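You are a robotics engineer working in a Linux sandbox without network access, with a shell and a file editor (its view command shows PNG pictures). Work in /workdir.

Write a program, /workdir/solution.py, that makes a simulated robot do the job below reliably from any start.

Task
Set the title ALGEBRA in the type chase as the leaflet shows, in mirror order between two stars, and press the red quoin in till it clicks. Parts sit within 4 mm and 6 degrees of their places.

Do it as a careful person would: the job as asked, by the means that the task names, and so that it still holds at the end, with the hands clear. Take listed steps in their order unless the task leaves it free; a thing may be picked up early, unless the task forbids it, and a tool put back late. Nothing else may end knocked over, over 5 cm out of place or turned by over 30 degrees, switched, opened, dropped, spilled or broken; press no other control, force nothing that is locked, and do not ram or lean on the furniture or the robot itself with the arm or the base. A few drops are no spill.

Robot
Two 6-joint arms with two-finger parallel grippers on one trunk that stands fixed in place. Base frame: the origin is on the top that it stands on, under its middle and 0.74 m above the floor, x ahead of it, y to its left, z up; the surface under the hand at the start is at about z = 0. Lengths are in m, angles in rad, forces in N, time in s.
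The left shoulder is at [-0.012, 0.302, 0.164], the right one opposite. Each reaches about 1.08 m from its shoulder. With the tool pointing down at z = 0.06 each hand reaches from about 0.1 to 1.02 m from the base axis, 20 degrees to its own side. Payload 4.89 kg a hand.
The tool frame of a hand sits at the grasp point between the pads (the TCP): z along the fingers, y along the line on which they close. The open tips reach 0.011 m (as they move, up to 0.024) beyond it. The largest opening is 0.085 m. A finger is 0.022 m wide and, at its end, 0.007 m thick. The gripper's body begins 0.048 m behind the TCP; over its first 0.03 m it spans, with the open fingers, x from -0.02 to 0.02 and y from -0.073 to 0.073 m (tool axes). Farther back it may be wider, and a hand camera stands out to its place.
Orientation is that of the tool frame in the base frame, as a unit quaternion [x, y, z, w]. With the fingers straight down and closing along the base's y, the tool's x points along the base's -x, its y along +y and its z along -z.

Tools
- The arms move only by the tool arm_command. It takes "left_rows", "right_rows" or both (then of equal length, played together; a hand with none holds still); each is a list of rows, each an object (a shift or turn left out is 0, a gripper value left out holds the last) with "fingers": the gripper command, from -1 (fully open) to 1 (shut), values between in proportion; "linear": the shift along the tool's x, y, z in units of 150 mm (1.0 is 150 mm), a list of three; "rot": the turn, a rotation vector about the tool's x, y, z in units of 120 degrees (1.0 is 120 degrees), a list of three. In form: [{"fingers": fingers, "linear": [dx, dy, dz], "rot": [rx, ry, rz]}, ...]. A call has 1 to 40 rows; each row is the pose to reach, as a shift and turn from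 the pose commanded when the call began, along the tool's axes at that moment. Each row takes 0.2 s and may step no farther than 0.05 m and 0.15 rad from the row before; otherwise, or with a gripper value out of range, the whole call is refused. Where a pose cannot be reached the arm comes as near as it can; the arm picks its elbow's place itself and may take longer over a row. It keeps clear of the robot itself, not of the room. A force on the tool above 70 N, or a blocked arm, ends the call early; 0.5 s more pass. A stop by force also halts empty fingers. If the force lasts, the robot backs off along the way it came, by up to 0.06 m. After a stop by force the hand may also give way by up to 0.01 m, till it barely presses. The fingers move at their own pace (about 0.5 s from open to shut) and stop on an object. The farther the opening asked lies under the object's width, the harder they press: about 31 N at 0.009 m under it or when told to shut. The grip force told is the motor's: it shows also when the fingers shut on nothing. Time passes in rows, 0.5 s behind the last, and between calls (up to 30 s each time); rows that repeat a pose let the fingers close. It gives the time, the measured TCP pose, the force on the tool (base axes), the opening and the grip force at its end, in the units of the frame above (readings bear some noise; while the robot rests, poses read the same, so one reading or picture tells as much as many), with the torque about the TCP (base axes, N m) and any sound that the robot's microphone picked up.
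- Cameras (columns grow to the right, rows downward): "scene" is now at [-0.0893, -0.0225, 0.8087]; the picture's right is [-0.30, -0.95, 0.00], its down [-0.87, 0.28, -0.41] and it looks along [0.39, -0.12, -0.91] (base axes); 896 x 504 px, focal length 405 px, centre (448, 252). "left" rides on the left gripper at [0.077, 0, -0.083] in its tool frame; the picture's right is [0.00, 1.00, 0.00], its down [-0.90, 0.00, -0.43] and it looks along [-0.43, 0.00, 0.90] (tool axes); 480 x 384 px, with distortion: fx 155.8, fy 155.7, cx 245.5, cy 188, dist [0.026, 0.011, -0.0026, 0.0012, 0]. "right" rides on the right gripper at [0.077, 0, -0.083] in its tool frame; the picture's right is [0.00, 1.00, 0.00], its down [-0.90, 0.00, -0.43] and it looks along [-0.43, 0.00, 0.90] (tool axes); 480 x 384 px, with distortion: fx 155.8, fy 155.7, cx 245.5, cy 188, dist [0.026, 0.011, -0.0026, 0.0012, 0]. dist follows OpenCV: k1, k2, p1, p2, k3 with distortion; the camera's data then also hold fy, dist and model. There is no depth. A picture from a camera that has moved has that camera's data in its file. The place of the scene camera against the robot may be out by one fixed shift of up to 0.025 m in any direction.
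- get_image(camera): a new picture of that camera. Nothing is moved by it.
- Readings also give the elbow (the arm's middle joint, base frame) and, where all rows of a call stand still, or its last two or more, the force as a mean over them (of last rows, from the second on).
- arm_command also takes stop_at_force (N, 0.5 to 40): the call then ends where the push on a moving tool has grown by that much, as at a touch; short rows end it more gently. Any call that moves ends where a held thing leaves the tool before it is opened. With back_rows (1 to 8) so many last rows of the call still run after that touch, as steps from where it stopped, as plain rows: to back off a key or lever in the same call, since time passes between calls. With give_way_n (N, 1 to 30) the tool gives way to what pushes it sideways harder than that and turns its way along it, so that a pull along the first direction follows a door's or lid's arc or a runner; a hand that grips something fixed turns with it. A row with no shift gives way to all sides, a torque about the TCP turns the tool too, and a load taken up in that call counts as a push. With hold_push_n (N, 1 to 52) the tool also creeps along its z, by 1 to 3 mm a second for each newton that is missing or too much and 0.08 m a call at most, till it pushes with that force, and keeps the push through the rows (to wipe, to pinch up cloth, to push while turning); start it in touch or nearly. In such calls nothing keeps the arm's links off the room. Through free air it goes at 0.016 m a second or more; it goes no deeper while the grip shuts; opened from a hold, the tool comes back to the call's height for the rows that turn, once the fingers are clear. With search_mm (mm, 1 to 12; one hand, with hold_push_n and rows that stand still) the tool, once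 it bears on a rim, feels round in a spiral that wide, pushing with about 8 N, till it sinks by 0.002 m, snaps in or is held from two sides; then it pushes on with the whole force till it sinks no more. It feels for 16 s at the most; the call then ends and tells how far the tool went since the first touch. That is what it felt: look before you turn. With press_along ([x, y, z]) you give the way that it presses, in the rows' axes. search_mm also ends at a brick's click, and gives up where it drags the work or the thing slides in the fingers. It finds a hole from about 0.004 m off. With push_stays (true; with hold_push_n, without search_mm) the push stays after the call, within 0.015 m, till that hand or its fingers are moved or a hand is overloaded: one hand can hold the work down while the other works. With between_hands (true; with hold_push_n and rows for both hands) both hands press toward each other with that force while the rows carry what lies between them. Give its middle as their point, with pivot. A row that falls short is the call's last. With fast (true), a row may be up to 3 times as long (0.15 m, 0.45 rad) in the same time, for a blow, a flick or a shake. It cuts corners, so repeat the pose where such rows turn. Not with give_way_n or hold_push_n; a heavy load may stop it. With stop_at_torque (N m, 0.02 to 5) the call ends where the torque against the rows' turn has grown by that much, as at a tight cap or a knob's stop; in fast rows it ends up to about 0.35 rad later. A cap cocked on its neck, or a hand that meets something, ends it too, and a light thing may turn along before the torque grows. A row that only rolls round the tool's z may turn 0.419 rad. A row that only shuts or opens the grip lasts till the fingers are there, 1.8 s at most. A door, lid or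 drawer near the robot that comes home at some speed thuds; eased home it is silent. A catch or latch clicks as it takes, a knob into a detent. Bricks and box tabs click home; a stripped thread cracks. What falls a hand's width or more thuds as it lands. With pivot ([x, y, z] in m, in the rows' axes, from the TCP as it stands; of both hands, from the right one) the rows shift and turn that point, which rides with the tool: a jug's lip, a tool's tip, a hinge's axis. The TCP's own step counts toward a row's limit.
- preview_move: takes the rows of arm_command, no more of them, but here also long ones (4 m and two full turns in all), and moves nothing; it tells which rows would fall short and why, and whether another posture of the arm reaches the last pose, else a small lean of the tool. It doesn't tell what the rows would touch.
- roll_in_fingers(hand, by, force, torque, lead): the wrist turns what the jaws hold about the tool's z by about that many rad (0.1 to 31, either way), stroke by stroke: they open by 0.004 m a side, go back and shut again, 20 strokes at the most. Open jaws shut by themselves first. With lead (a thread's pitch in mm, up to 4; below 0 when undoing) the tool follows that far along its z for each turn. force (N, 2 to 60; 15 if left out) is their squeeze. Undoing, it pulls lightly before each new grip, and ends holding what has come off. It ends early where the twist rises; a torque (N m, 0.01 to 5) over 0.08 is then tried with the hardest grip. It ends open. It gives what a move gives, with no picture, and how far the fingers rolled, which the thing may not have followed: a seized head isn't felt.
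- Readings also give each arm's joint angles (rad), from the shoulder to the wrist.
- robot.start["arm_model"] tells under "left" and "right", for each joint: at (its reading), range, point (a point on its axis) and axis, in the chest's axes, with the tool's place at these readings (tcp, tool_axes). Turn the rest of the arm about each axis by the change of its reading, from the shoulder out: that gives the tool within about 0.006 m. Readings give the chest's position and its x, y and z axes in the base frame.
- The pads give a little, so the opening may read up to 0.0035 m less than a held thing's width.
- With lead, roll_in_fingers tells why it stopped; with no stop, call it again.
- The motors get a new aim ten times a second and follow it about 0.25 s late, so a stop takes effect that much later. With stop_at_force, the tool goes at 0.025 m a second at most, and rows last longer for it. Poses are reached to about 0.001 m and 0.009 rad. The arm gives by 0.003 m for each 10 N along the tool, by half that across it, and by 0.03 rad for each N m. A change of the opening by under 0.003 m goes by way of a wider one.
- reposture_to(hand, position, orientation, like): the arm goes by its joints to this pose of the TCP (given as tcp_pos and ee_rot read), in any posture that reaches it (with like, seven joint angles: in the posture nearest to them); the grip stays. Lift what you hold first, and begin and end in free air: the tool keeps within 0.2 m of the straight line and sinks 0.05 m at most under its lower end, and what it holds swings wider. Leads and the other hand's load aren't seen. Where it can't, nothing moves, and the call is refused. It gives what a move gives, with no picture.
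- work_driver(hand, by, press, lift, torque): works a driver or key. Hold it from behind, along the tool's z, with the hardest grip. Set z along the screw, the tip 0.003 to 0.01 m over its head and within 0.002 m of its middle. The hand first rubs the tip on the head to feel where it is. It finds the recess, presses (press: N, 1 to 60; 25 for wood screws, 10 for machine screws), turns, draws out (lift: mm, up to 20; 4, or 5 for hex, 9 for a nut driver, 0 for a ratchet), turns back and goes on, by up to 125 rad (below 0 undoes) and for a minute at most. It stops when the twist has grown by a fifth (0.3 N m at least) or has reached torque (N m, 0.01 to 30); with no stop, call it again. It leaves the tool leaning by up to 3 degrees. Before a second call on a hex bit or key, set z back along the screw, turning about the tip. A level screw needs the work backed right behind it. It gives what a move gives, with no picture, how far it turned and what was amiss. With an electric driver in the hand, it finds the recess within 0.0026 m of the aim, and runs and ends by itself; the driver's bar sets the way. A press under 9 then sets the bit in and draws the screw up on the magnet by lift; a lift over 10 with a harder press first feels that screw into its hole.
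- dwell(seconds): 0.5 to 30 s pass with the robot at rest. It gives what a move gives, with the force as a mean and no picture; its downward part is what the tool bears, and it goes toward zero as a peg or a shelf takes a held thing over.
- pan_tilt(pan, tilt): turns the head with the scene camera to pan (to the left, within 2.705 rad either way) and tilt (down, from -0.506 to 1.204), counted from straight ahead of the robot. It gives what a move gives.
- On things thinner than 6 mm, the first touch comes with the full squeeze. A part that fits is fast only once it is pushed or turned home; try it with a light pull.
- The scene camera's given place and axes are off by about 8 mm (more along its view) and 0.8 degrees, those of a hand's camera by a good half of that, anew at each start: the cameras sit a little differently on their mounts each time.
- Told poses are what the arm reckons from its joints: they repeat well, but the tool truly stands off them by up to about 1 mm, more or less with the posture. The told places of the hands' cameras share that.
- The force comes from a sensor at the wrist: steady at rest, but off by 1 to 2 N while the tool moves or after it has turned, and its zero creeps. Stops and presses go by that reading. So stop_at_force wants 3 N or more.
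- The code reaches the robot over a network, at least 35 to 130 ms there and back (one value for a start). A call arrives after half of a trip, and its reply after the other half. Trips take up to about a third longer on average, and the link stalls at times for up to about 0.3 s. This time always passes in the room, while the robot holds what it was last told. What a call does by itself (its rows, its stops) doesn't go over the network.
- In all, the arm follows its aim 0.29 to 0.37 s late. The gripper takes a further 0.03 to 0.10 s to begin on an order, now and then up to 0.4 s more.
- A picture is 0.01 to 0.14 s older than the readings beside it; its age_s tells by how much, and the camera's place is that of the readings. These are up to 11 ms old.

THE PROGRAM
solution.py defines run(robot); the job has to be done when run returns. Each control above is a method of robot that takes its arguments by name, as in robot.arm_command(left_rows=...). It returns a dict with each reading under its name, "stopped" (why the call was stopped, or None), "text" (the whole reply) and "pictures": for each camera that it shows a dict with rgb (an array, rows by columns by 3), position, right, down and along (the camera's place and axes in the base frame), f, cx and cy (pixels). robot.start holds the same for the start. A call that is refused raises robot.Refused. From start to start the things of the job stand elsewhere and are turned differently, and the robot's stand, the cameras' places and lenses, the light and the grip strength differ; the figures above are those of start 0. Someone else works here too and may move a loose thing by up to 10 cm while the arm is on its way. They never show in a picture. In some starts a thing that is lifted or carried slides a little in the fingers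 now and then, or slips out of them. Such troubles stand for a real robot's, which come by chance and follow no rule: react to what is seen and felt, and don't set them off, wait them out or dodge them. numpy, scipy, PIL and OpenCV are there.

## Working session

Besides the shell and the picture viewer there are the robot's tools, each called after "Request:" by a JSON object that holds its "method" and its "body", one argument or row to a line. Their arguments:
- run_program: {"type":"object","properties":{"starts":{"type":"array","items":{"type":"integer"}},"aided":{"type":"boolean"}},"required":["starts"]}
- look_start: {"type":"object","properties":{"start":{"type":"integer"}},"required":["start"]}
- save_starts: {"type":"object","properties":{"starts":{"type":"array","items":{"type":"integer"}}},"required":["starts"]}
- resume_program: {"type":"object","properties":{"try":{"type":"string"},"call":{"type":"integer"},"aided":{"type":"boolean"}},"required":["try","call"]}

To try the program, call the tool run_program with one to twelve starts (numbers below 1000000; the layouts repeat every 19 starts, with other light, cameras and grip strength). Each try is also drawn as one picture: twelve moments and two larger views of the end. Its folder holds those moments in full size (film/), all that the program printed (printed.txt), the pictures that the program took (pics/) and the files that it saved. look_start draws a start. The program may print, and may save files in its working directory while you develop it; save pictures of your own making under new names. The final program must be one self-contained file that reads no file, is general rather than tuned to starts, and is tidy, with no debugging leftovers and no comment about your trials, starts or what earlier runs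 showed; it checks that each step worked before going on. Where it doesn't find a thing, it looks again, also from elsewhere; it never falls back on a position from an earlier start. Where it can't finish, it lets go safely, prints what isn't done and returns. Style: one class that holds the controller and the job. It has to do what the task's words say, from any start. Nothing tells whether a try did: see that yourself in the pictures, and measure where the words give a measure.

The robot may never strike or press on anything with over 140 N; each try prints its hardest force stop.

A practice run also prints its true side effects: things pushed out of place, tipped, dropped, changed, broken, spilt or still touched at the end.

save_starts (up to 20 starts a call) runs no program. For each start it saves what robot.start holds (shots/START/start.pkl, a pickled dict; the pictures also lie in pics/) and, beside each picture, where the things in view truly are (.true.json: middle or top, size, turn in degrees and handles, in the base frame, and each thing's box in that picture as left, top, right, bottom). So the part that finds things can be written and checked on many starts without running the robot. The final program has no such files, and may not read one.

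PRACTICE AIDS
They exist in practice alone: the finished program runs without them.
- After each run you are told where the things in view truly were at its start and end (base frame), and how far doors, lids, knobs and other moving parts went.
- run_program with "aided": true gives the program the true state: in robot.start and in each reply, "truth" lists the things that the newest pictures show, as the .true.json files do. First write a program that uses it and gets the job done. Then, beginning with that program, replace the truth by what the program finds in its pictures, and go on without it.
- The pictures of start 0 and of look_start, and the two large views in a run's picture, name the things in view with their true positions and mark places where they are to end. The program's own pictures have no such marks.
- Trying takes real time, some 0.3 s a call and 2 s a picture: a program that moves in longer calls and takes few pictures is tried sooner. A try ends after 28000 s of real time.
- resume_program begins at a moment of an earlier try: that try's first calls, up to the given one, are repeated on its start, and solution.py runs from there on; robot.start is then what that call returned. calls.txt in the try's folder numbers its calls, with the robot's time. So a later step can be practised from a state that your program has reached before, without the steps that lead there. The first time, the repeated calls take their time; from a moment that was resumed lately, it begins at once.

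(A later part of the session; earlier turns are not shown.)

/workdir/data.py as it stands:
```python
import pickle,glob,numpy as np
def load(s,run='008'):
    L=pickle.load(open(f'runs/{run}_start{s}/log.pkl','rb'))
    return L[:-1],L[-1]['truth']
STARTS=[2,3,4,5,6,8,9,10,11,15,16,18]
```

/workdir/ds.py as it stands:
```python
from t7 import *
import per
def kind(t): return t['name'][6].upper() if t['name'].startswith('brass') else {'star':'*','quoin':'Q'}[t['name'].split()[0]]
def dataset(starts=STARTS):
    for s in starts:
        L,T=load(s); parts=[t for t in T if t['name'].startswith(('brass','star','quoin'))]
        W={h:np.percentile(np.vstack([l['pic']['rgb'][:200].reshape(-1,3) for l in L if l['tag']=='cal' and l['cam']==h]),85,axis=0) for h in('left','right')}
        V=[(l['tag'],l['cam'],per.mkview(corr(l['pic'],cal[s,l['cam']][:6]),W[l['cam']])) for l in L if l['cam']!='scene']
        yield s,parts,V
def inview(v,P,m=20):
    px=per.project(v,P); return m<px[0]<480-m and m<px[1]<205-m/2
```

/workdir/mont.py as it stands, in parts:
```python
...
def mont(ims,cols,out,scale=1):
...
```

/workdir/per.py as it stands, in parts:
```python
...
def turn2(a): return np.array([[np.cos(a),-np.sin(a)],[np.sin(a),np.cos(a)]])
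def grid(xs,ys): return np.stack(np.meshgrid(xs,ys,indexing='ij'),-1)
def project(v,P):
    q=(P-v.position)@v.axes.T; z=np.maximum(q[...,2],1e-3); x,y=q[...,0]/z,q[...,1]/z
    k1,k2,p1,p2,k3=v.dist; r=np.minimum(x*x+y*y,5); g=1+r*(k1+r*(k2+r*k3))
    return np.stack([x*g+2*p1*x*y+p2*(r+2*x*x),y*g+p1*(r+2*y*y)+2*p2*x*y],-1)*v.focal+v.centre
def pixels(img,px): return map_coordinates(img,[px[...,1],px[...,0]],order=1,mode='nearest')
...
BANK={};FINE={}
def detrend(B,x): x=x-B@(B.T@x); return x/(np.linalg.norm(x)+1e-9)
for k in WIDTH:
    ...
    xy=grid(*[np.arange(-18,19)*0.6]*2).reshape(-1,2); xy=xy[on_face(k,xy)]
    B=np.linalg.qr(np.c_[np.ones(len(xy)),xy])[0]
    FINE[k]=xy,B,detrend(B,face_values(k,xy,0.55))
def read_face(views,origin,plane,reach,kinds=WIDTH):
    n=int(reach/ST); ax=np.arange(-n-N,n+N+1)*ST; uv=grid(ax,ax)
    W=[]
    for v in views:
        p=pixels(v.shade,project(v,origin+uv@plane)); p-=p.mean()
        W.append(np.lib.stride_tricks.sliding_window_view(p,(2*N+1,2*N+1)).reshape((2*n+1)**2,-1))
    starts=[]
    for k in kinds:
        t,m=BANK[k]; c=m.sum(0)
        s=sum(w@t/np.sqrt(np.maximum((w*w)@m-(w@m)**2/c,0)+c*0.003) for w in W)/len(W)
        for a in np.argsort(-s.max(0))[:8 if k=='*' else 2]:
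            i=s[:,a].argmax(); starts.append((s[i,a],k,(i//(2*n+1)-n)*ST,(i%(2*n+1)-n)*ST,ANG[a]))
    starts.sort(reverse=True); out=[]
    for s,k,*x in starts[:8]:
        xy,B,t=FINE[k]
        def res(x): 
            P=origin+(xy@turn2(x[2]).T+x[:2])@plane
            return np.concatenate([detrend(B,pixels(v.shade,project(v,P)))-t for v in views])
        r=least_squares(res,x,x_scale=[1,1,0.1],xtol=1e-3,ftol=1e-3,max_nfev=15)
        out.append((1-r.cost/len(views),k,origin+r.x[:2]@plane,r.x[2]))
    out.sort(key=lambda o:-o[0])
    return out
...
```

View /workdir/v/a.png

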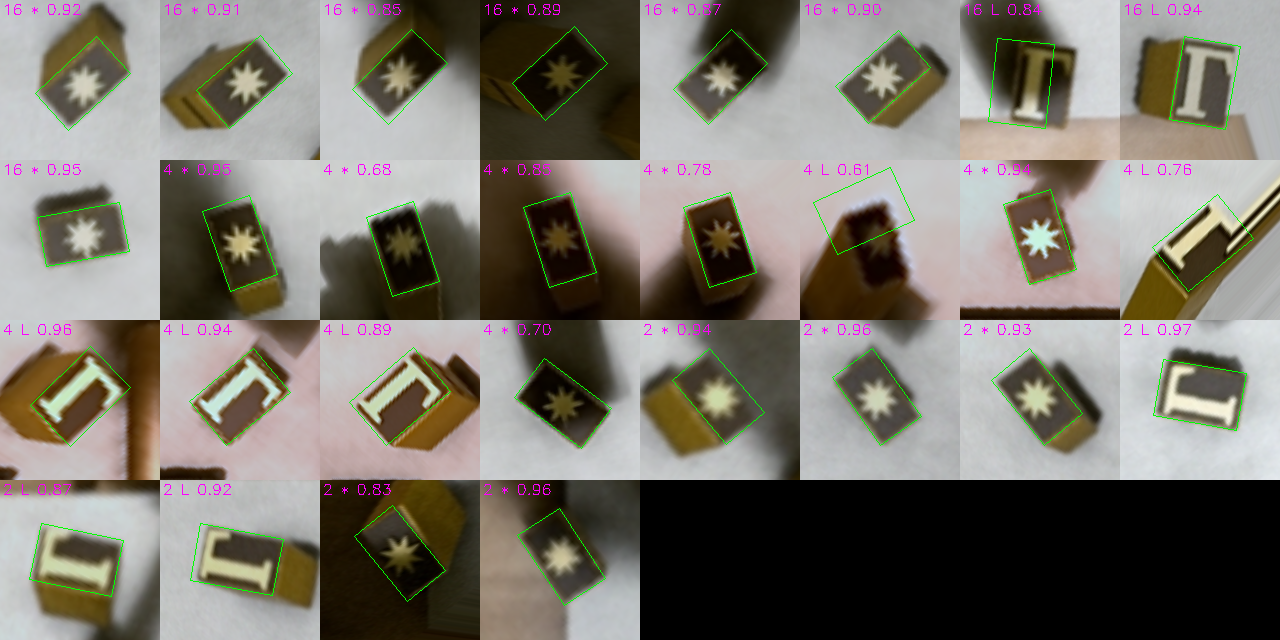

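```bash
cd /workdir && python3 - <<'E'
s=open('per.py').read()
s=s.replace("def detrend(B,x): x=x-B@(B.T@x); return x/(np.linalg.norm(x)+1e-9)","import os\nDEG=int(os.environ.get('DEG',2)); FLOOR=float(os.environ.get('FL',0.07))\ndef detrend(B,x,floor=0): x=x-B@(B.T@x); return x/np.sqrt(x@x+len(x)*floor**2)")
s=s.replace("np.c_[np.ones(len(xy)),xy]","np.array([xy[:,0]**i*xy[:,1]**j for i in range(DEG+1) for j in range(DEG+1-i)]).T")
s=s.replace("detrend(B,pixels(v.shade,project(v,P)))-t","detrend(B,pixels(v.shade,project(v,P)),FLOOR)-t")
s=s.replace("out.append((1-r.cost/len(views),k,","out.append((1+r.fun@np.tile(t,len(views))/len(views),k,")
open('per.py','w').write(s)
E
cat > t13.py <<'E'
from ds import *
import time,sys
NV=int(sys.argv[1])
rng=np.random.default_rng(0); R=[]; t0=time.time()
for s,parts,V in dataset():
    for t in parts:
        top_=np.r_[t['centre'][:2],t['foot_top_z'][1]]*1000
        vs=[(tag,h,v) for tag,h,v in V if inview(v,top_) and np.linalg.norm(v.position-top_)<190 and (v.position-top_)[2]>0.72*np.linalg.norm(v.position-top_)]
        for h in('left','right'):
          u=[v for tag,g,v in vs if g==h]; rng.shuffle(u)
          for i in range(0,min(len(u)-NV+1,2*NV),NV):
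            o=top_+np.r_[rng.uniform(-6,6,2),0]
            if t['tilt'] or kind(t)=='Q': o[2]=t['foot_top_z'][0]*1000+23
            out=per.read_face(u[i:i+NV],o,np.eye(3)[:2],10); b=out[0]
            d=u[i].position-top_; k=kind(t) if not t['tilt'] else 'ly'
            sec=next((o[0] for o in out if o[1]!=b[1]),0)
            ye=np.degrees(b[3])-t['yaw']; ye=(ye+90)%180-90 if k=='*' else (ye+180)%360-180
            R.append((s,h,k,b[1],b[0],sec,*(b[2]-top_)[:2],ye,np.linalg.norm(d),np.degrees(np.arccos(d[2]/np.linalg.norm(d)))))
np.set_printoptions(suppress=True)
for r in R:
    if r[2] in('Q','ly'): continue
    if r[2]!=r[3] or abs(r[8])>5 or r[4]<0.72 or r[4]-r[5]<0.04: print(r[:4],np.round(r[4:],2))
print(len(R),' '.join(f"{k}:{np.percentile([r[4] for r in R if r[2]==k],[0,50,100]).round(2)}" for k in list(per.WIDTH)+['Q','ly']))
E
export OMP_NUM_THREADS=1; (DEG=2 python3 t13.py 1 > o1; DEG=2 python3 t13.py 2 >o2) & (DEG=3 python3 t13.py 1 >o3; DEG=3 python3 t13.py 2 >o4); wait; tail -n 20 o1 o2 o3 o4
```

```text
==> o1 <==
(2, 'left', '*', '*') [  0.85   0.     1.13  -0.34  43.86 160.54  39.76]
(3, 'left', '*', '*') [  0.72   0.55  -1.05  -0.04   5.96 171.25  32.41]
(3, 'right', '*', '*') [  0.66   0.47  -0.97  -0.64  -7.09 161.73  41.33]
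(3, 'right', '*', '*') [  0.76   0.54  -1.15  -1.13  -5.13 171.92  32.76]
(16, 'left', 'L', 'L') [   0.85    0.66   -0.42    4.36 -179.17  118.44    1.51]
(18, 'right', 'E', 'E') [  0.91   0.87   0.26   0.45  -2.37 159.61  36.31]
264 *:[0.66 0.87 0.93] A:[0.79 0.93 0.96] R:[0.85 0.92 0.96] B:[0.86 0.92 0.97] E:[0.86 0.92 0.96] G:[0.92 0.94 0.96] L:[0.84 0.92 0.96] F:[0.82 0.89 0.92] P:[0.86 0.93 0.95] Q:[0.29 0.51 0.65] ly:[0.21 0.42 0.61]

==> o2 <==
(2, 'left', '*', '*') [  0.84   0.     1.4   -0.52  44.   160.54  39.76]
(3, 'left', '*', '*') [  0.73   0.46  -0.83   0.09  -5.78 171.25  32.41]
(3, 'right', '*', '*') [  0.73   0.41  -1.28  -0.71   5.69 171.92  32.76]
(18, 'right', 'E', 'E') [  0.9    0.86   0.5    0.75  -1.27 129.15   2.14]
117 *:[0.73 0.85 0.9 ] A:[0.74 0.9  0.95] R:[0.79 0.91 0.93] B:[0.81 0.88 0.92] E:[0.75 0.9  0.95] G:[0.87 0.93 0.94] L:[0.85 0.9  0.92] F:[0.81 0.88 0.89] P:[0.88 0.91 0.96] Q:[0.23 0.3  0.47] ly:[0.16 0.26 0.38]

==> o3 <==
(2, 'right', 'E', 'E') [  0.88   0.84   0.54   0.46   2.65 134.17  26.05]
(2, 'left', '*', '*') [  0.88   0.     1.13  -0.34  43.14 160.54  39.76]
(3, 'left', 'A', 'A') [  0.86   0.69  -1.22  -0.12   5.94 168.76  31.06]
(3, 'left', '*', '*') [  0.74   0.32  -1.05  -0.06   6.16 171.25  32.41]
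(3, 'right', '*', '*') [  0.67   0.32  -0.94  -0.62  -6.4  161.73  41.33]
(4, 'right', '*', '*') [  0.72   0.33   0.87   0.08   1.41 181.88  32.98]
(6, 'right', '*', '*') [  0.8    0.    -0.48   0.1   -5.79 148.75  35.82]
(9, 'left', 'E', 'E') [  0.86   0.82   0.14  -0.66  -1.77 187.95  35.18]
(16, 'left', 'L', 'L') [   0.75    0.63   -0.42    4.37 -178.99  118.44    1.51]
(18, 'right', 'E', 'E') [  0.89   0.87   0.26   0.38  -2.75 159.61  36.31]
264 *:[0.67 0.89 0.93] A:[0.77 0.92 0.95] R:[0.87 0.93 0.96] B:[0.88 0.92 0.97] E:[0.86 0.91 0.95] G:[0.93 0.94 0.96] L:[0.75 0.87 0.93] F:[0.8  0.87 0.9 ] P:[0.84 0.91 0.94] Q:[0.28 0.39 0.53] ly:[0.2  0.34 0.46]

==> o4 <==
(3, 'left', 'A', 'A') [  0.72   0.62  -0.1    0.06   5.97 159.95  41.9 ]
(3, 'left', '*', '*') [  0.75   0.33  -0.82   0.07  -5.77 171.25  32.41]
(16, 'left', '*', '*') [  0.82   0.    -1.11  -1.2    5.14 158.92  25.45]
(18, 'right', 'E', 'E') [  0.89   0.86   0.5    0.77  -1.38 129.15   2.14]
117 *:[0.75 0.87 0.9 ] A:[0.72 0.89 0.95] R:[0.8  0.92 0.94] B:[0.86 0.88 0.93] E:[0.74 0.89 0.94] G:[0.88 0.93 0.94] L:[0.83 0.84 0.87] F:[0.78 0.85 0.86] P:[0.86 0.9  0.95] Q:[0.16 0.26 0.43] ly:[0.14 0.24 0.33]
```

```bash
cd /workdir && cat >> per.py <<'E'
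CORN=np.array([(x,y,z) for x in(-1,1) for y in(-1,1) for z in(-1,1)])
EDG=np.array([(i,j) for i in range(8) for j in range(i) if abs(CORN[i]-CORN[j]).sum()==2])
FACES=np.vstack([np.eye(3),-np.eye(3)])
TOUCH=(CORN[EDG].mean(1)@FACES.T>0.9)
INT=float(os.environ.get('INT',0.5)); CAP=float(os.environ.get('CAP',0.25))
def box_score(v,img,B):
    """B rows: x,y,yaw,sx,sy,sz,base"""
    c,s=np.cos(B[:,2:3]),np.sin(B[:,2:3]); half=B[:,3:6]/2; mid=np.c_[B[:,:2],B[:,6]+half[:,2]]
    q=CORN*half[:,None]; P=mid[:,None]+np.stack([c*q[...,0]-s*q[...,1],s*q[...,0]+c*q[...,1],q[...,2]],-1)
    d=v.position-mid; d=np.c_[c*d[:,:1]+s*d[:,1:2],c*d[:,1:2]-s*d[:,:1],d[:,2]]
    seen=((d@FACES.T>np.tile(half,2))*1)@TOUCH.T
    px=project(v,P); a,b=px[:,EDG[:,0]],px[:,EDG[:,1]]; L=np.linalg.norm(b-a,axis=-1)+1e-6
    n=(b-a)[...,::-1]*[1,-1]/L[...,None]; n*=np.sign((n*(a-px.mean(1,keepdims=True))).sum(-1,keepdims=True))
    at=a[:,:,None]+(b-a)[:,:,None]*np.linspace(.1,.9,5)[:,None]
    step=np.tanh((pixels(img,at-n[:,:,None])-pixels(img,at+n[:,:,None]))/CAP).mean(-1)
    w=L*np.where(seen==1,step,INT*abs(step)*(seen==2))
    return w.sum(1)/(L*(seen==1)).sum(1).mean()
def tint(v,red):
    R,G,B=cv2.GaussianBlur(v.rgb,(0,0),0.7).transpose(2,0,1)
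    if red: return (R-G)/(R+G+60)
    m=os.environ.get('TINT','a')
    if m=='a': return (G-B)/(G+B+float(os.environ.get('K',150)))
    if m=='b': return (1.5*G-B-0.5*R)/(G+B+float(os.environ.get('K',150)))
def fit_box(views,xy,base,sizes,reach,red=False):
    imgs=[tint(v,red) for v in views]
    f=lambda B:sum(box_score(v,i,B) for v,i in zip(views,imgs))/len(views)
    ax=np.arange(-reach,reach+.1,2.0)
    B=np.array([(xy[0]+x,xy[1]+y,a,*s,base) for x in ax for y in ax for a in np.arange(12)*np.pi/12 for s in sizes])
    rng=np.random.default_rng(0)
    for spread in(1,0.5,0.25,0.12):
        B=np.repeat(B[np.argsort(-f(B))[:12]],40,0); B[1:,:3]+=rng.normal(size=(len(B)-1,3))*[1,1,0.12]*spread
    sc=f(B); return sc.max(),B[sc.argmax()]
E
cat > t15.py <<'E'
from ds import *
import time,sys,os
np.set_printoptions(suppress=True,precision=2,linewidth=200)
rng=np.random.default_rng(0); R=[]; t0=time.time()
LY=[(23,21.1,13),(23,21.1,16),(23,21.1,19),(23,16,21.1),(21.1,16,23)]
for s,parts,V in dataset():
    for t in parts+[None]*2:
        if t is None:
            c=np.array([p['centre'][:2] for p in parts])*1000
            for _ in range(1000):
                P=np.r_[rng.uniform([150,-400],[450,400]),12]
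                if np.linalg.norm(c-P[:2],axis=1).min()>40 and np.linalg.norm(P[:2]-cal[s,'left'][6:8]*1000)>110 and sum(inview(v,P) and np.linalg.norm(v.position-P)<200 for _,_,v in V)>1: break
            k='none'; base=12
        else:
            if not t['tilt'] and kind(t)!='Q': continue
            P=np.array(t['centre'])*1000; k='Q' if kind(t)=='Q' else 'ly'; base=t['foot_top_z'][0]*1000
        u=[v for tag,h,v in V if inview(v,P) and np.linalg.norm(v.position-P)<(230 if k!='none' else 200)]
        if not u: continue
        for us in [[v] for v in u[:3]]+([u[:2]] if len(u)>1 else []):
            o=P[:2]+rng.uniform(-6,6,2)
            sc,B=per.fit_box(us,o,base+18,[(13.9,21.1,16)],10,True) if k=='Q' else per.fit_box(us,o,base,LY,10)
            ye=0 if t is None else (np.degrees(B[2])-t['yaw']+90)%180-90
            R.append((k,len(us),sc,np.linalg.norm(B[:2]-P[:2]),(ye+45)%90-45 if k=='ly' else ye,abs(ye)>45,0 if t is None else B[5]-t['size'][0]*1000,s))
for k in('Q','ly','none'):
  for n in(1,2):
    a=np.array([r[2:] for r in R if r[:2]==(k,n)],float); print(k,n,len(a),'score',np.percentile(a[:,0],[0,10,50,100]),'pos',np.percentile(a[:,1],[50,90,100]),'yaw',np.percentile(abs(a[:,2]),[50,90,100]),'swap',a[:,3].sum(),'dh',np.percentile(a[:,4],[0,50,100]))
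print(time.time()-t0)
E
export OMP_NUM_THREADS=1; (CAP=0.08 python3 t15.py > o1; CAP=0.04 INT=0.3 python3 t15.py >o2) & (CAP=0.08 TINT=b python3 t15.py >o3; CAP=0.08 K=60 python3 t15.py >o4); wait; tail -n 20 o1 o2 o3 o4
```

```text
==> o1 <==
Q 1 29 score [0.63 0.9  0.96 1.14] pos [0.98 1.84 5.36] yaw [ 1.11  4.19 86.99] swap 1.0 dh [2. 2. 2.]
Q 2 11 score [0.7  0.79 0.92 1.03] pos [0.92 1.54 1.6 ] yaw [1.04 3.12 3.23] swap 0.0 dh [2. 2. 2.]
ly 1 24 score [0.49 0.64 0.81 0.98] pos [1.85 4.34 7.89] yaw [ 5.94 29.49 34.75] swap 13.0 dh [-6. -1.  6.]
ly 2 8 score [0.64 0.67 0.79 0.82] pos [1.34 2.11 2.31] yaw [ 8.03 27.85 30.92] swap 4.0 dh [-2. -1.  2.]
none 1 56 score [0.01 0.02 0.11 0.34] pos [12.61 18.88 24.24] yaw [0. 0. 0.] swap 0.0 dh [0. 0. 0.]
none 2 24 score [0.01 0.02 0.1  0.29] pos [12.6  17.45 19.39] yaw [0. 0. 0.] swap 0.0 dh [0. 0. 0.]
30.593658447265625

==> o2 <==
Q 1 29 score [0.74 0.99 1.   1.14] pos [0.95 1.89 4.5 ] yaw [ 1.22  2.55 89.99] swap 1.0 dh [2. 2. 2.]
Q 2 11 score [0.76 0.89 1.02 1.09] pos [0.96 1.76 1.99] yaw [0.89 2.74 3.96] swap 0.0 dh [2. 2. 2.]
ly 1 24 score [0.65 0.77 1.   1.07] pos [1.71 4.31 8.84] yaw [ 5.9  30.49 43.41] swap 11.0 dh [-4.  -1.   4.1]
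ly 2 8 score [0.84 0.84 0.94 1.02] pos [1.22 2.05 2.45] yaw [ 6.88 27.6  30.4 ] swap 5.0 dh [-2. -1.  2.]
none 1 56 score [0.02 0.04 0.19 0.49] pos [12.28 19.87 24.94] yaw [0. 0. 0.] swap 0.0 dh [0. 0. 0.]
none 2 24 score [0.02 0.04 0.15 0.42] pos [11.92 17.37 18.46] yaw [0. 0. 0.] swap 0.0 dh [0. 0. 0.]
24.925322771072388

==> o3 <==
Q 1 29 score [0.63 0.9  0.96 1.14] pos [0.98 1.84 5.36] yaw [ 1.11  4.19 86.99] swap 1.0 dh [2. 2. 2.]
Q 2 11 score [0.7  0.79 0.92 1.03] pos [0.92 1.54 1.6 ] yaw [1.04 3.12 3.23] swap 0.0 dh [2. 2. 2.]
ly 1 24 score [0.44 0.59 0.77 0.93] pos [1.89 3.68 7.89] yaw [ 5.37 29.3  30.94] swap 12.0 dh [-6. -1.  6.]
ly 2 8 score [0.59 0.6  0.73 0.79] pos [1.29 1.83 1.88] yaw [ 7.81 27.76 30.04] swap 4.0 dh [-2. -1.  2.]
none 1 56 score [0.01 0.02 0.08 0.24] pos [12.38 18.53 25.65] yaw [0. 0. 0.] swap 0.0 dh [0. 0. 0.]
none 2 24 score [0.01 0.02 0.08 0.22] pos [12.67 17.18 18.4 ] yaw [0. 0. 0.] swap 0.0 dh [0. 0. 0.]
26.343660593032837

==> o4 <==
Q 1 29 score [0.63 0.9  0.96 1.14] pos [0.98 1.84 5.36] yaw [ 1.11  4.19 86.99] swap 1.0 dh [2. 2. 2.]
Q 2 11 score [0.7  0.79 0.92 1.03] pos [0.92 1.54 1.6 ] yaw [1.04 3.12 3.23] swap 0.0 dh [2. 2. 2.]
ly 1 24 score [0.72 0.77 0.97 1.11] pos [1.71 4.43 9.38] yaw [ 5.73 30.75 43.65] swap 13.0 dh [-5.  -1.   4.1]
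ly 2 8 score [0.82 0.82 0.9  1.02] pos [1.34 2.61 2.86] yaw [ 6.54 27.7  31.  ] swap 4.0 dh [-2. -1.  2.]
none 1 56 score [0.02 0.03 0.17 0.52] pos [12.81 18.82 25.03] yaw [0. 0. 0.] swap 0.0 dh [0. 0. 0.]
none 2 24 score [0.02 0.03 0.14 0.39] pos [12.95 17.31 19.46] yaw [0. 0. 0.] swap 0.0 dh [0. 0. 0.]
28.810367107391357
```

```bash
cd /workdir && cat > t16.py <<'E'
from ds import *
LY=[(23,21.1,13),(23,21.1,16),(23,21.1,19),(23,16,21.1),(21.1,16,23)]
ims=[]
for s,parts,V in dataset():
    for t in parts:
        if not t['tilt']: continue
        P=np.array(t['centre'])*1000; base=t['foot_top_z'][0]*1000
        u=[v for tag,h,v in V if inview(v,P) and np.linalg.norm(v.position-P)<230][:3]
        for v in u:
            sc,B=per.fit_box([v],P[:2]+3,base,LY,10)
            c=per.project(v,P); im=cv2.resize(cv2.getRectSubPix(np.clip(v.rgb*1.3,0,255).astype(np.uint8),(64,64),tuple(map(float,c))),None,fx=3,fy=3,interpolation=cv2.INTER_CUBIC)
            q=per.CORN*B[3:6]/2; q[:,:2]=q[:,:2]@per.turn2(B[2]).T; px=(per.project(v,q+[B[0],B[1],B[6]+B[5]/2])-c+32)*3-.5
            for i,j in per.EDG: cv2.line(im,tuple(px[i].astype(int)),tuple(px[j].astype(int)),(0,255,0))
            cv2.putText(im,f"{s} {sc:.2f} {np.degrees(B[2]):.0f} t{t['yaw']:.0f} h{B[5]:.0f}",(2,14),0,0.45,(255,0,255),1); ims.append(im)
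mont(ims,8,'v/a.png')
E
OMP_NUM_THREADS=1 CAP=0.08 TINT=b K=100 python3 t16.py
```

```text
(no output)
```

View /workdir/v/a.png

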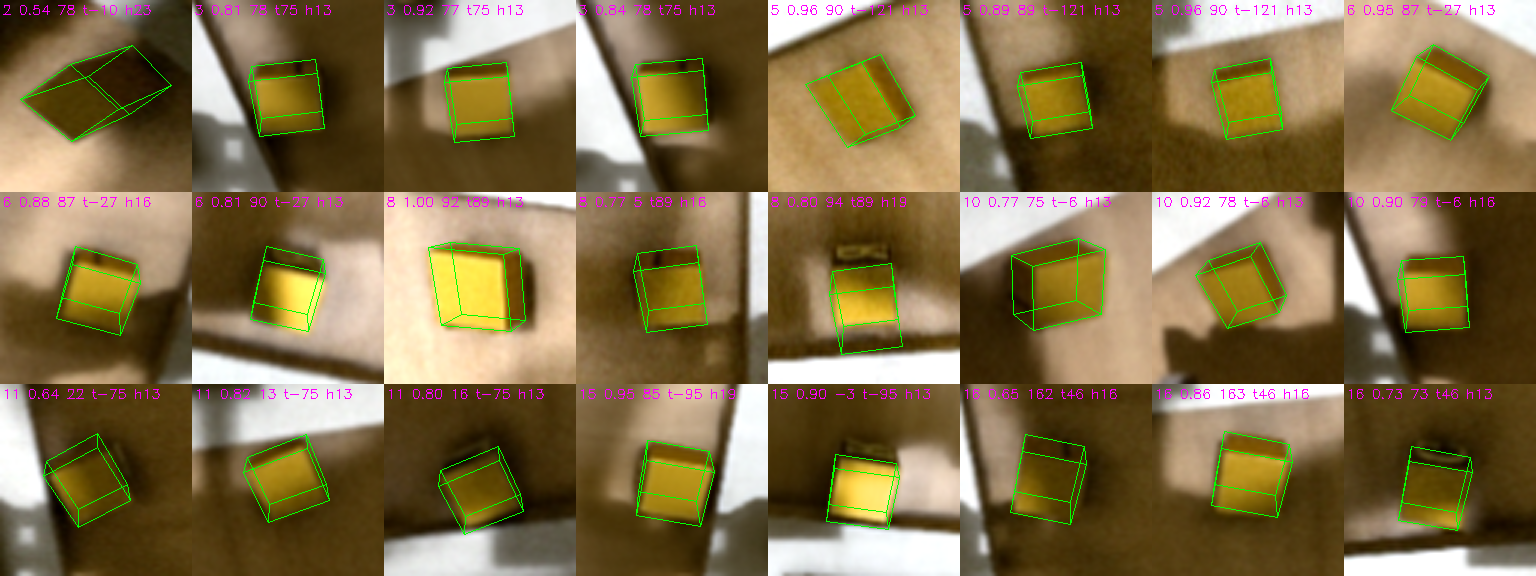

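```bash
cd /workdir && python3 - <<'E'
import json,glob
from data import *
for s in range(19):
    th=sum([json.load(open(f))['things'] for f in glob.glob(f'/workdir/shots/{s}/pics/*.true.json')],[])
    if s in STARTS: th+=load(s)[1]
    P={(t['name'],tuple(round(c,2) for c in t['centre'])):t for t in th if t['name'].startswith(('brass','star','quoin'))}
    print(s,len(P),[(t['name'][6],t['centre'],t['tilt'],t['foot_top_z']) for t in P.values() if t['tilt'] or t['foot_top_z'][0] not in(0.012,0.016)])
E
cat > t17.py <<'E'
from ds import *
ims=[]
for s,parts,V in dataset([2]):
    t=[t for t in parts if t['tilt']][0]; P=np.array(t['centre'])*1000
    for tag,h,v in V:
        if inview(v,P,5):
            c=per.project(v,P); ims.append(cv2.resize(cv2.getRectSubPix(np.clip(v.rgb*1.5,0,255).astype(np.uint8),(100,100),tuple(map(float,c))),None,fx=4,fy=4,interpolation=cv2.INTER_CUBIC)); print(tag,(v.position-P).round())
mont(ims,4,'v/a.png')
E
python3 t17.py
```

```text
0 11 []
1 12 [('r', [0.284, -0.348, 0.012], 0, [0.0, 0.023])]
2 12 [('r', [0.17, -0.396, 0.011], 90, [0.0, 0.021])]
3 12 [('g', [0.26, 0.351, 0.012], 0, [0.0, 0.023]), ('l', [0.312, 0.33, 0.007], 90, [0.0, 0.015])]
4 12 [('b', [0.185, 0.39, 0.008], 90, [0.0, 0.016])]
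5 12 [('e', [0.282, -0.4, 0.012], 0, [0.0, 0.023]), ('l', [0.447, 0.338, 0.007], 90, [0.0, 0.015]), ('a', [0.357, 0.329, 0.012], 0, [0.0, 0.023])]
6 12 [('r', [0.37, -0.348, 0.009], 90, [0.0, 0.017])]
7 11 [('b', [0.35, 0.377, 0.012], 0, [0.0, 0.023]), ('l', [0.272, 0.379, 0.012], 0, [0.0, 0.023])]
8 12 [('r', [0.406, -0.444, 0.009], 90, [0.0, 0.017])]
9 12 [('a', [0.325, 0.332, 0.012], 0, [0.0, 0.023])]
10 12 [('g', [0.296, 0.351, 0.012], 0, [0.0, 0.023]), ('a', [0.358, 0.335, 0.009], 90, [0.0, 0.018])]
11 12 [('l', [0.328, 0.38, 0.007], 90, [0.0, 0.015])]
12 12 []
13 12 []
14 12 [('r', [0.394, 0.275, 0.012], 0, [0.0, 0.023])]
15 12 [('r', [0.396, -0.384, 0.009], 90, [0.0, 0.017]), ('b', [0.277, 0.338, 0.008], 90, [0.0, 0.016])]
16 12 [('g', [0.379, 0.389, 0.01], 90, [0.0, 0.019])]
17 12 [('e', [0.396, -0.34, 0.012], 0, [0.0, 0.023])]
18 12 [('r', [0.235, -0.275, 0.012], 0, [0.0, 0.023]), ('e', [0.323, -0.302, 0.012], 0, [0.0, 0.023]), ('a', [0.366, 0.428, 0.012], 0, [0.0, 0.023])]
over [ 20. 240. 270.]
part [ 57. 137. 146.]
```

View /workdir/v/a.png

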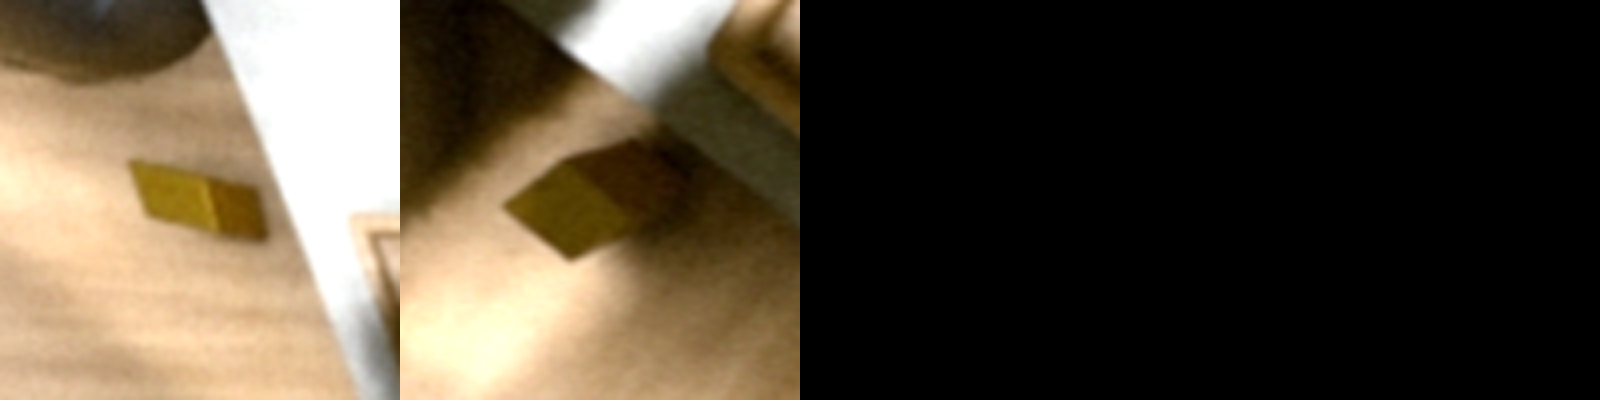

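```bash
cd /workdir
cat > t18.py <<'E'
from ds import *
np.set_printoptions(suppress=True,precision=2,linewidth=200)
R={-1:[],1:[]}; PR={-1:[],1:[]}
dep=np.arange(1,22,.5)
for s,parts,V in dataset():
    for t in parts:
        if t['tilt'] or kind(t)=='Q': continue
        top_=np.r_[t['centre'][:2],t['foot_top_z'][1]]*1000
        for tag,h,v in V:
            if not(inview(v,top_,25) and np.linalg.norm(v.position-top_)<190): continue
            a=np.radians(t['yaw']); ey=np.array([-np.sin(a),np.cos(a),0]); d=v.position-top_; c=(d@ey)/np.linalg.norm(d)
            if abs(c)<0.5 or d[2]/np.linalg.norm(d)<0.6: continue
            b=per.read_face([v],top_,np.eye(3)[:2],3,[kind(t)])[0]
            sg=int(np.sign(c)); ex=np.array([np.cos(a),np.sin(a),0])
            P=b[2]+sg*10.5*ey+per.grid(dep,np.linspace(-4,4,9))@np.array([[0,0,-1],ex])
            p=per.pixels(v.shade,per.project(v,P)).mean(1); PR[sg].append(p-p[10:30].mean())
            k=6; dip=(np.minimum(p[:-2*k],p[2*k:])-p[k:-k]); dd=dep[k:-k]; m=(dd>=7)&(dd<=12)
            R[sg].append((dip[m].max(),dd[m][dip[m].argmax()],s,abs(c),np.linalg.norm(d)))
for sg in R:
    a=np.array(R[sg]); print(sg,len(a),np.percentile(a[:,0],[0,5,25,50,75,95,100]),np.percentile(a[:,1],[5,50,95])); print(np.mean(PR[sg],0))
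    print(a[np.argsort(-sg*a[:,0])[:4]])
E
OMP_NUM_THREADS=1 python3 t18.py; python3 -c "
import pickle; s=pickle.load(open('shots/0/start.pkl','rb')); print(s.keys()); print(s['arm_model']['left']); print({k:v for k,v in s['pictures']['scene'].items() if k!='rgb'})"
```

```text
-1 16 [0.19 0.21 0.3  0.44 0.64 0.75 0.81] [8.  8.5 9.5]
[ 0.29  0.28  0.24  0.21  0.19  0.17  0.16  0.16  0.15  0.14  0.11  0.06 -0.03 -0.16 -0.27 -0.34 -0.31 -0.22 -0.1   0.    0.08  0.11  0.13  0.14  0.14  0.14  0.14  0.13  0.13  0.12  0.11  0.1   0.09
  0.08  0.08  0.07  0.07  0.07  0.07  0.08  0.1   0.14]
[[  0.19   9.    10.     0.52 182.81]
 [  0.22   8.5    6.     0.59 155.25]
 [  0.25   8.     3.     0.52 170.03]
 [  0.27   8.5    2.     0.56 182.53]]
1 20 [-0.03 -0.02 -0.01 -0.    0.    0.01  0.02] [ 7.    8.   11.03]
[ 0.12  0.14  0.11  0.07  0.04  0.02  0.02  0.02  0.02  0.02  0.02  0.01  0.01  0.01  0.01  0.01  0.01  0.01  0.01  0.    0.    0.   -0.   -0.   -0.01 -0.01 -0.01 -0.02 -0.02 -0.03 -0.03 -0.04 -0.05
 -0.06 -0.07 -0.08 -0.09 -0.1  -0.11 -0.11 -0.12 -0.12]
[[  0.02  11.5    8.     0.79 154.3 ]
 [  0.01   9.     2.     0.52 150.94]
 [  0.01   8.     2.     0.51 142.63]
 [  0.01   7.5   10.     0.71 137.03]]
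dict_keys(['stopped', 'text', 't', 'left_tcp_pos', 'left_ee_rot', 'left_ft_force', 'left_wrist_torque', 'left_finger_gap', 'left_finger_force', 'left_joint angles', 'left_elbow', 'right_tcp_pos', 'right_ee_rot', 'right_ft_force', 'right_wrist_torque', 'right_finger_gap', 'right_finger_force', 'right_joint angles', 'right_elbow', 'chest position', 'chest axes', 'head pan, tilt', 'pictures', 'arm_model'])
{'at': [0.55083, 0.19076, 0.0, 1.51093, 1.7017, 1.57062, 0.55083], 'range': [[-2.96706, 2.96706], [-1.65806, 1.95477], [0.0, 0.0], [0.03491, 2.86234], [-1.15192, 4.76475], [-2.96706, 2.96706], [-3.05433, 3.05433]], 'point': [[0.06, 0.42, 0.0], [-0.0122, 0.3024, 0.0], [-0.0122, 0.3024, 0.0], [0.125, 0.3718, 0.4173], [0.4562, 0.1684, 0.3661], [0.3897, 0.0602, 0.3661], [0.4749, 0.0079, 0.2661]], 'axis': [[0.0, 0.0, -1.0], [0.5234, 0.8521, 0.0], [0.0, 0.0, 0.0], [0.5234, 0.8521, 0.0], [-0.5234, -0.8521, 0.0], [0.8521, -0.5234, 0.0], [0.0001, 0.0001, 1.0]], 'slides': [False, False, False, False, False, False, False], 'tcp': [0.4749, 0.0078, 0.1241], 'tool_axes': [[-1.0, 0.0, 0.0001], [0.0, 1.0, -0.0001], [-0.0001, -0.0001, -1.0]]}
{'position': array([-0.0893, -0.0225,  0.8087]), 'right': array([-0.3038, -0.9527,  0.    ]), 'down': array([-0.8694,  0.2772, -0.4091]), 'along': array([ 0.3898, -0.1243, -0.9125]), 'f': 405.1, 'cx': 448.0, 'cy': 252.0, 'age_s': 0.034}
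```

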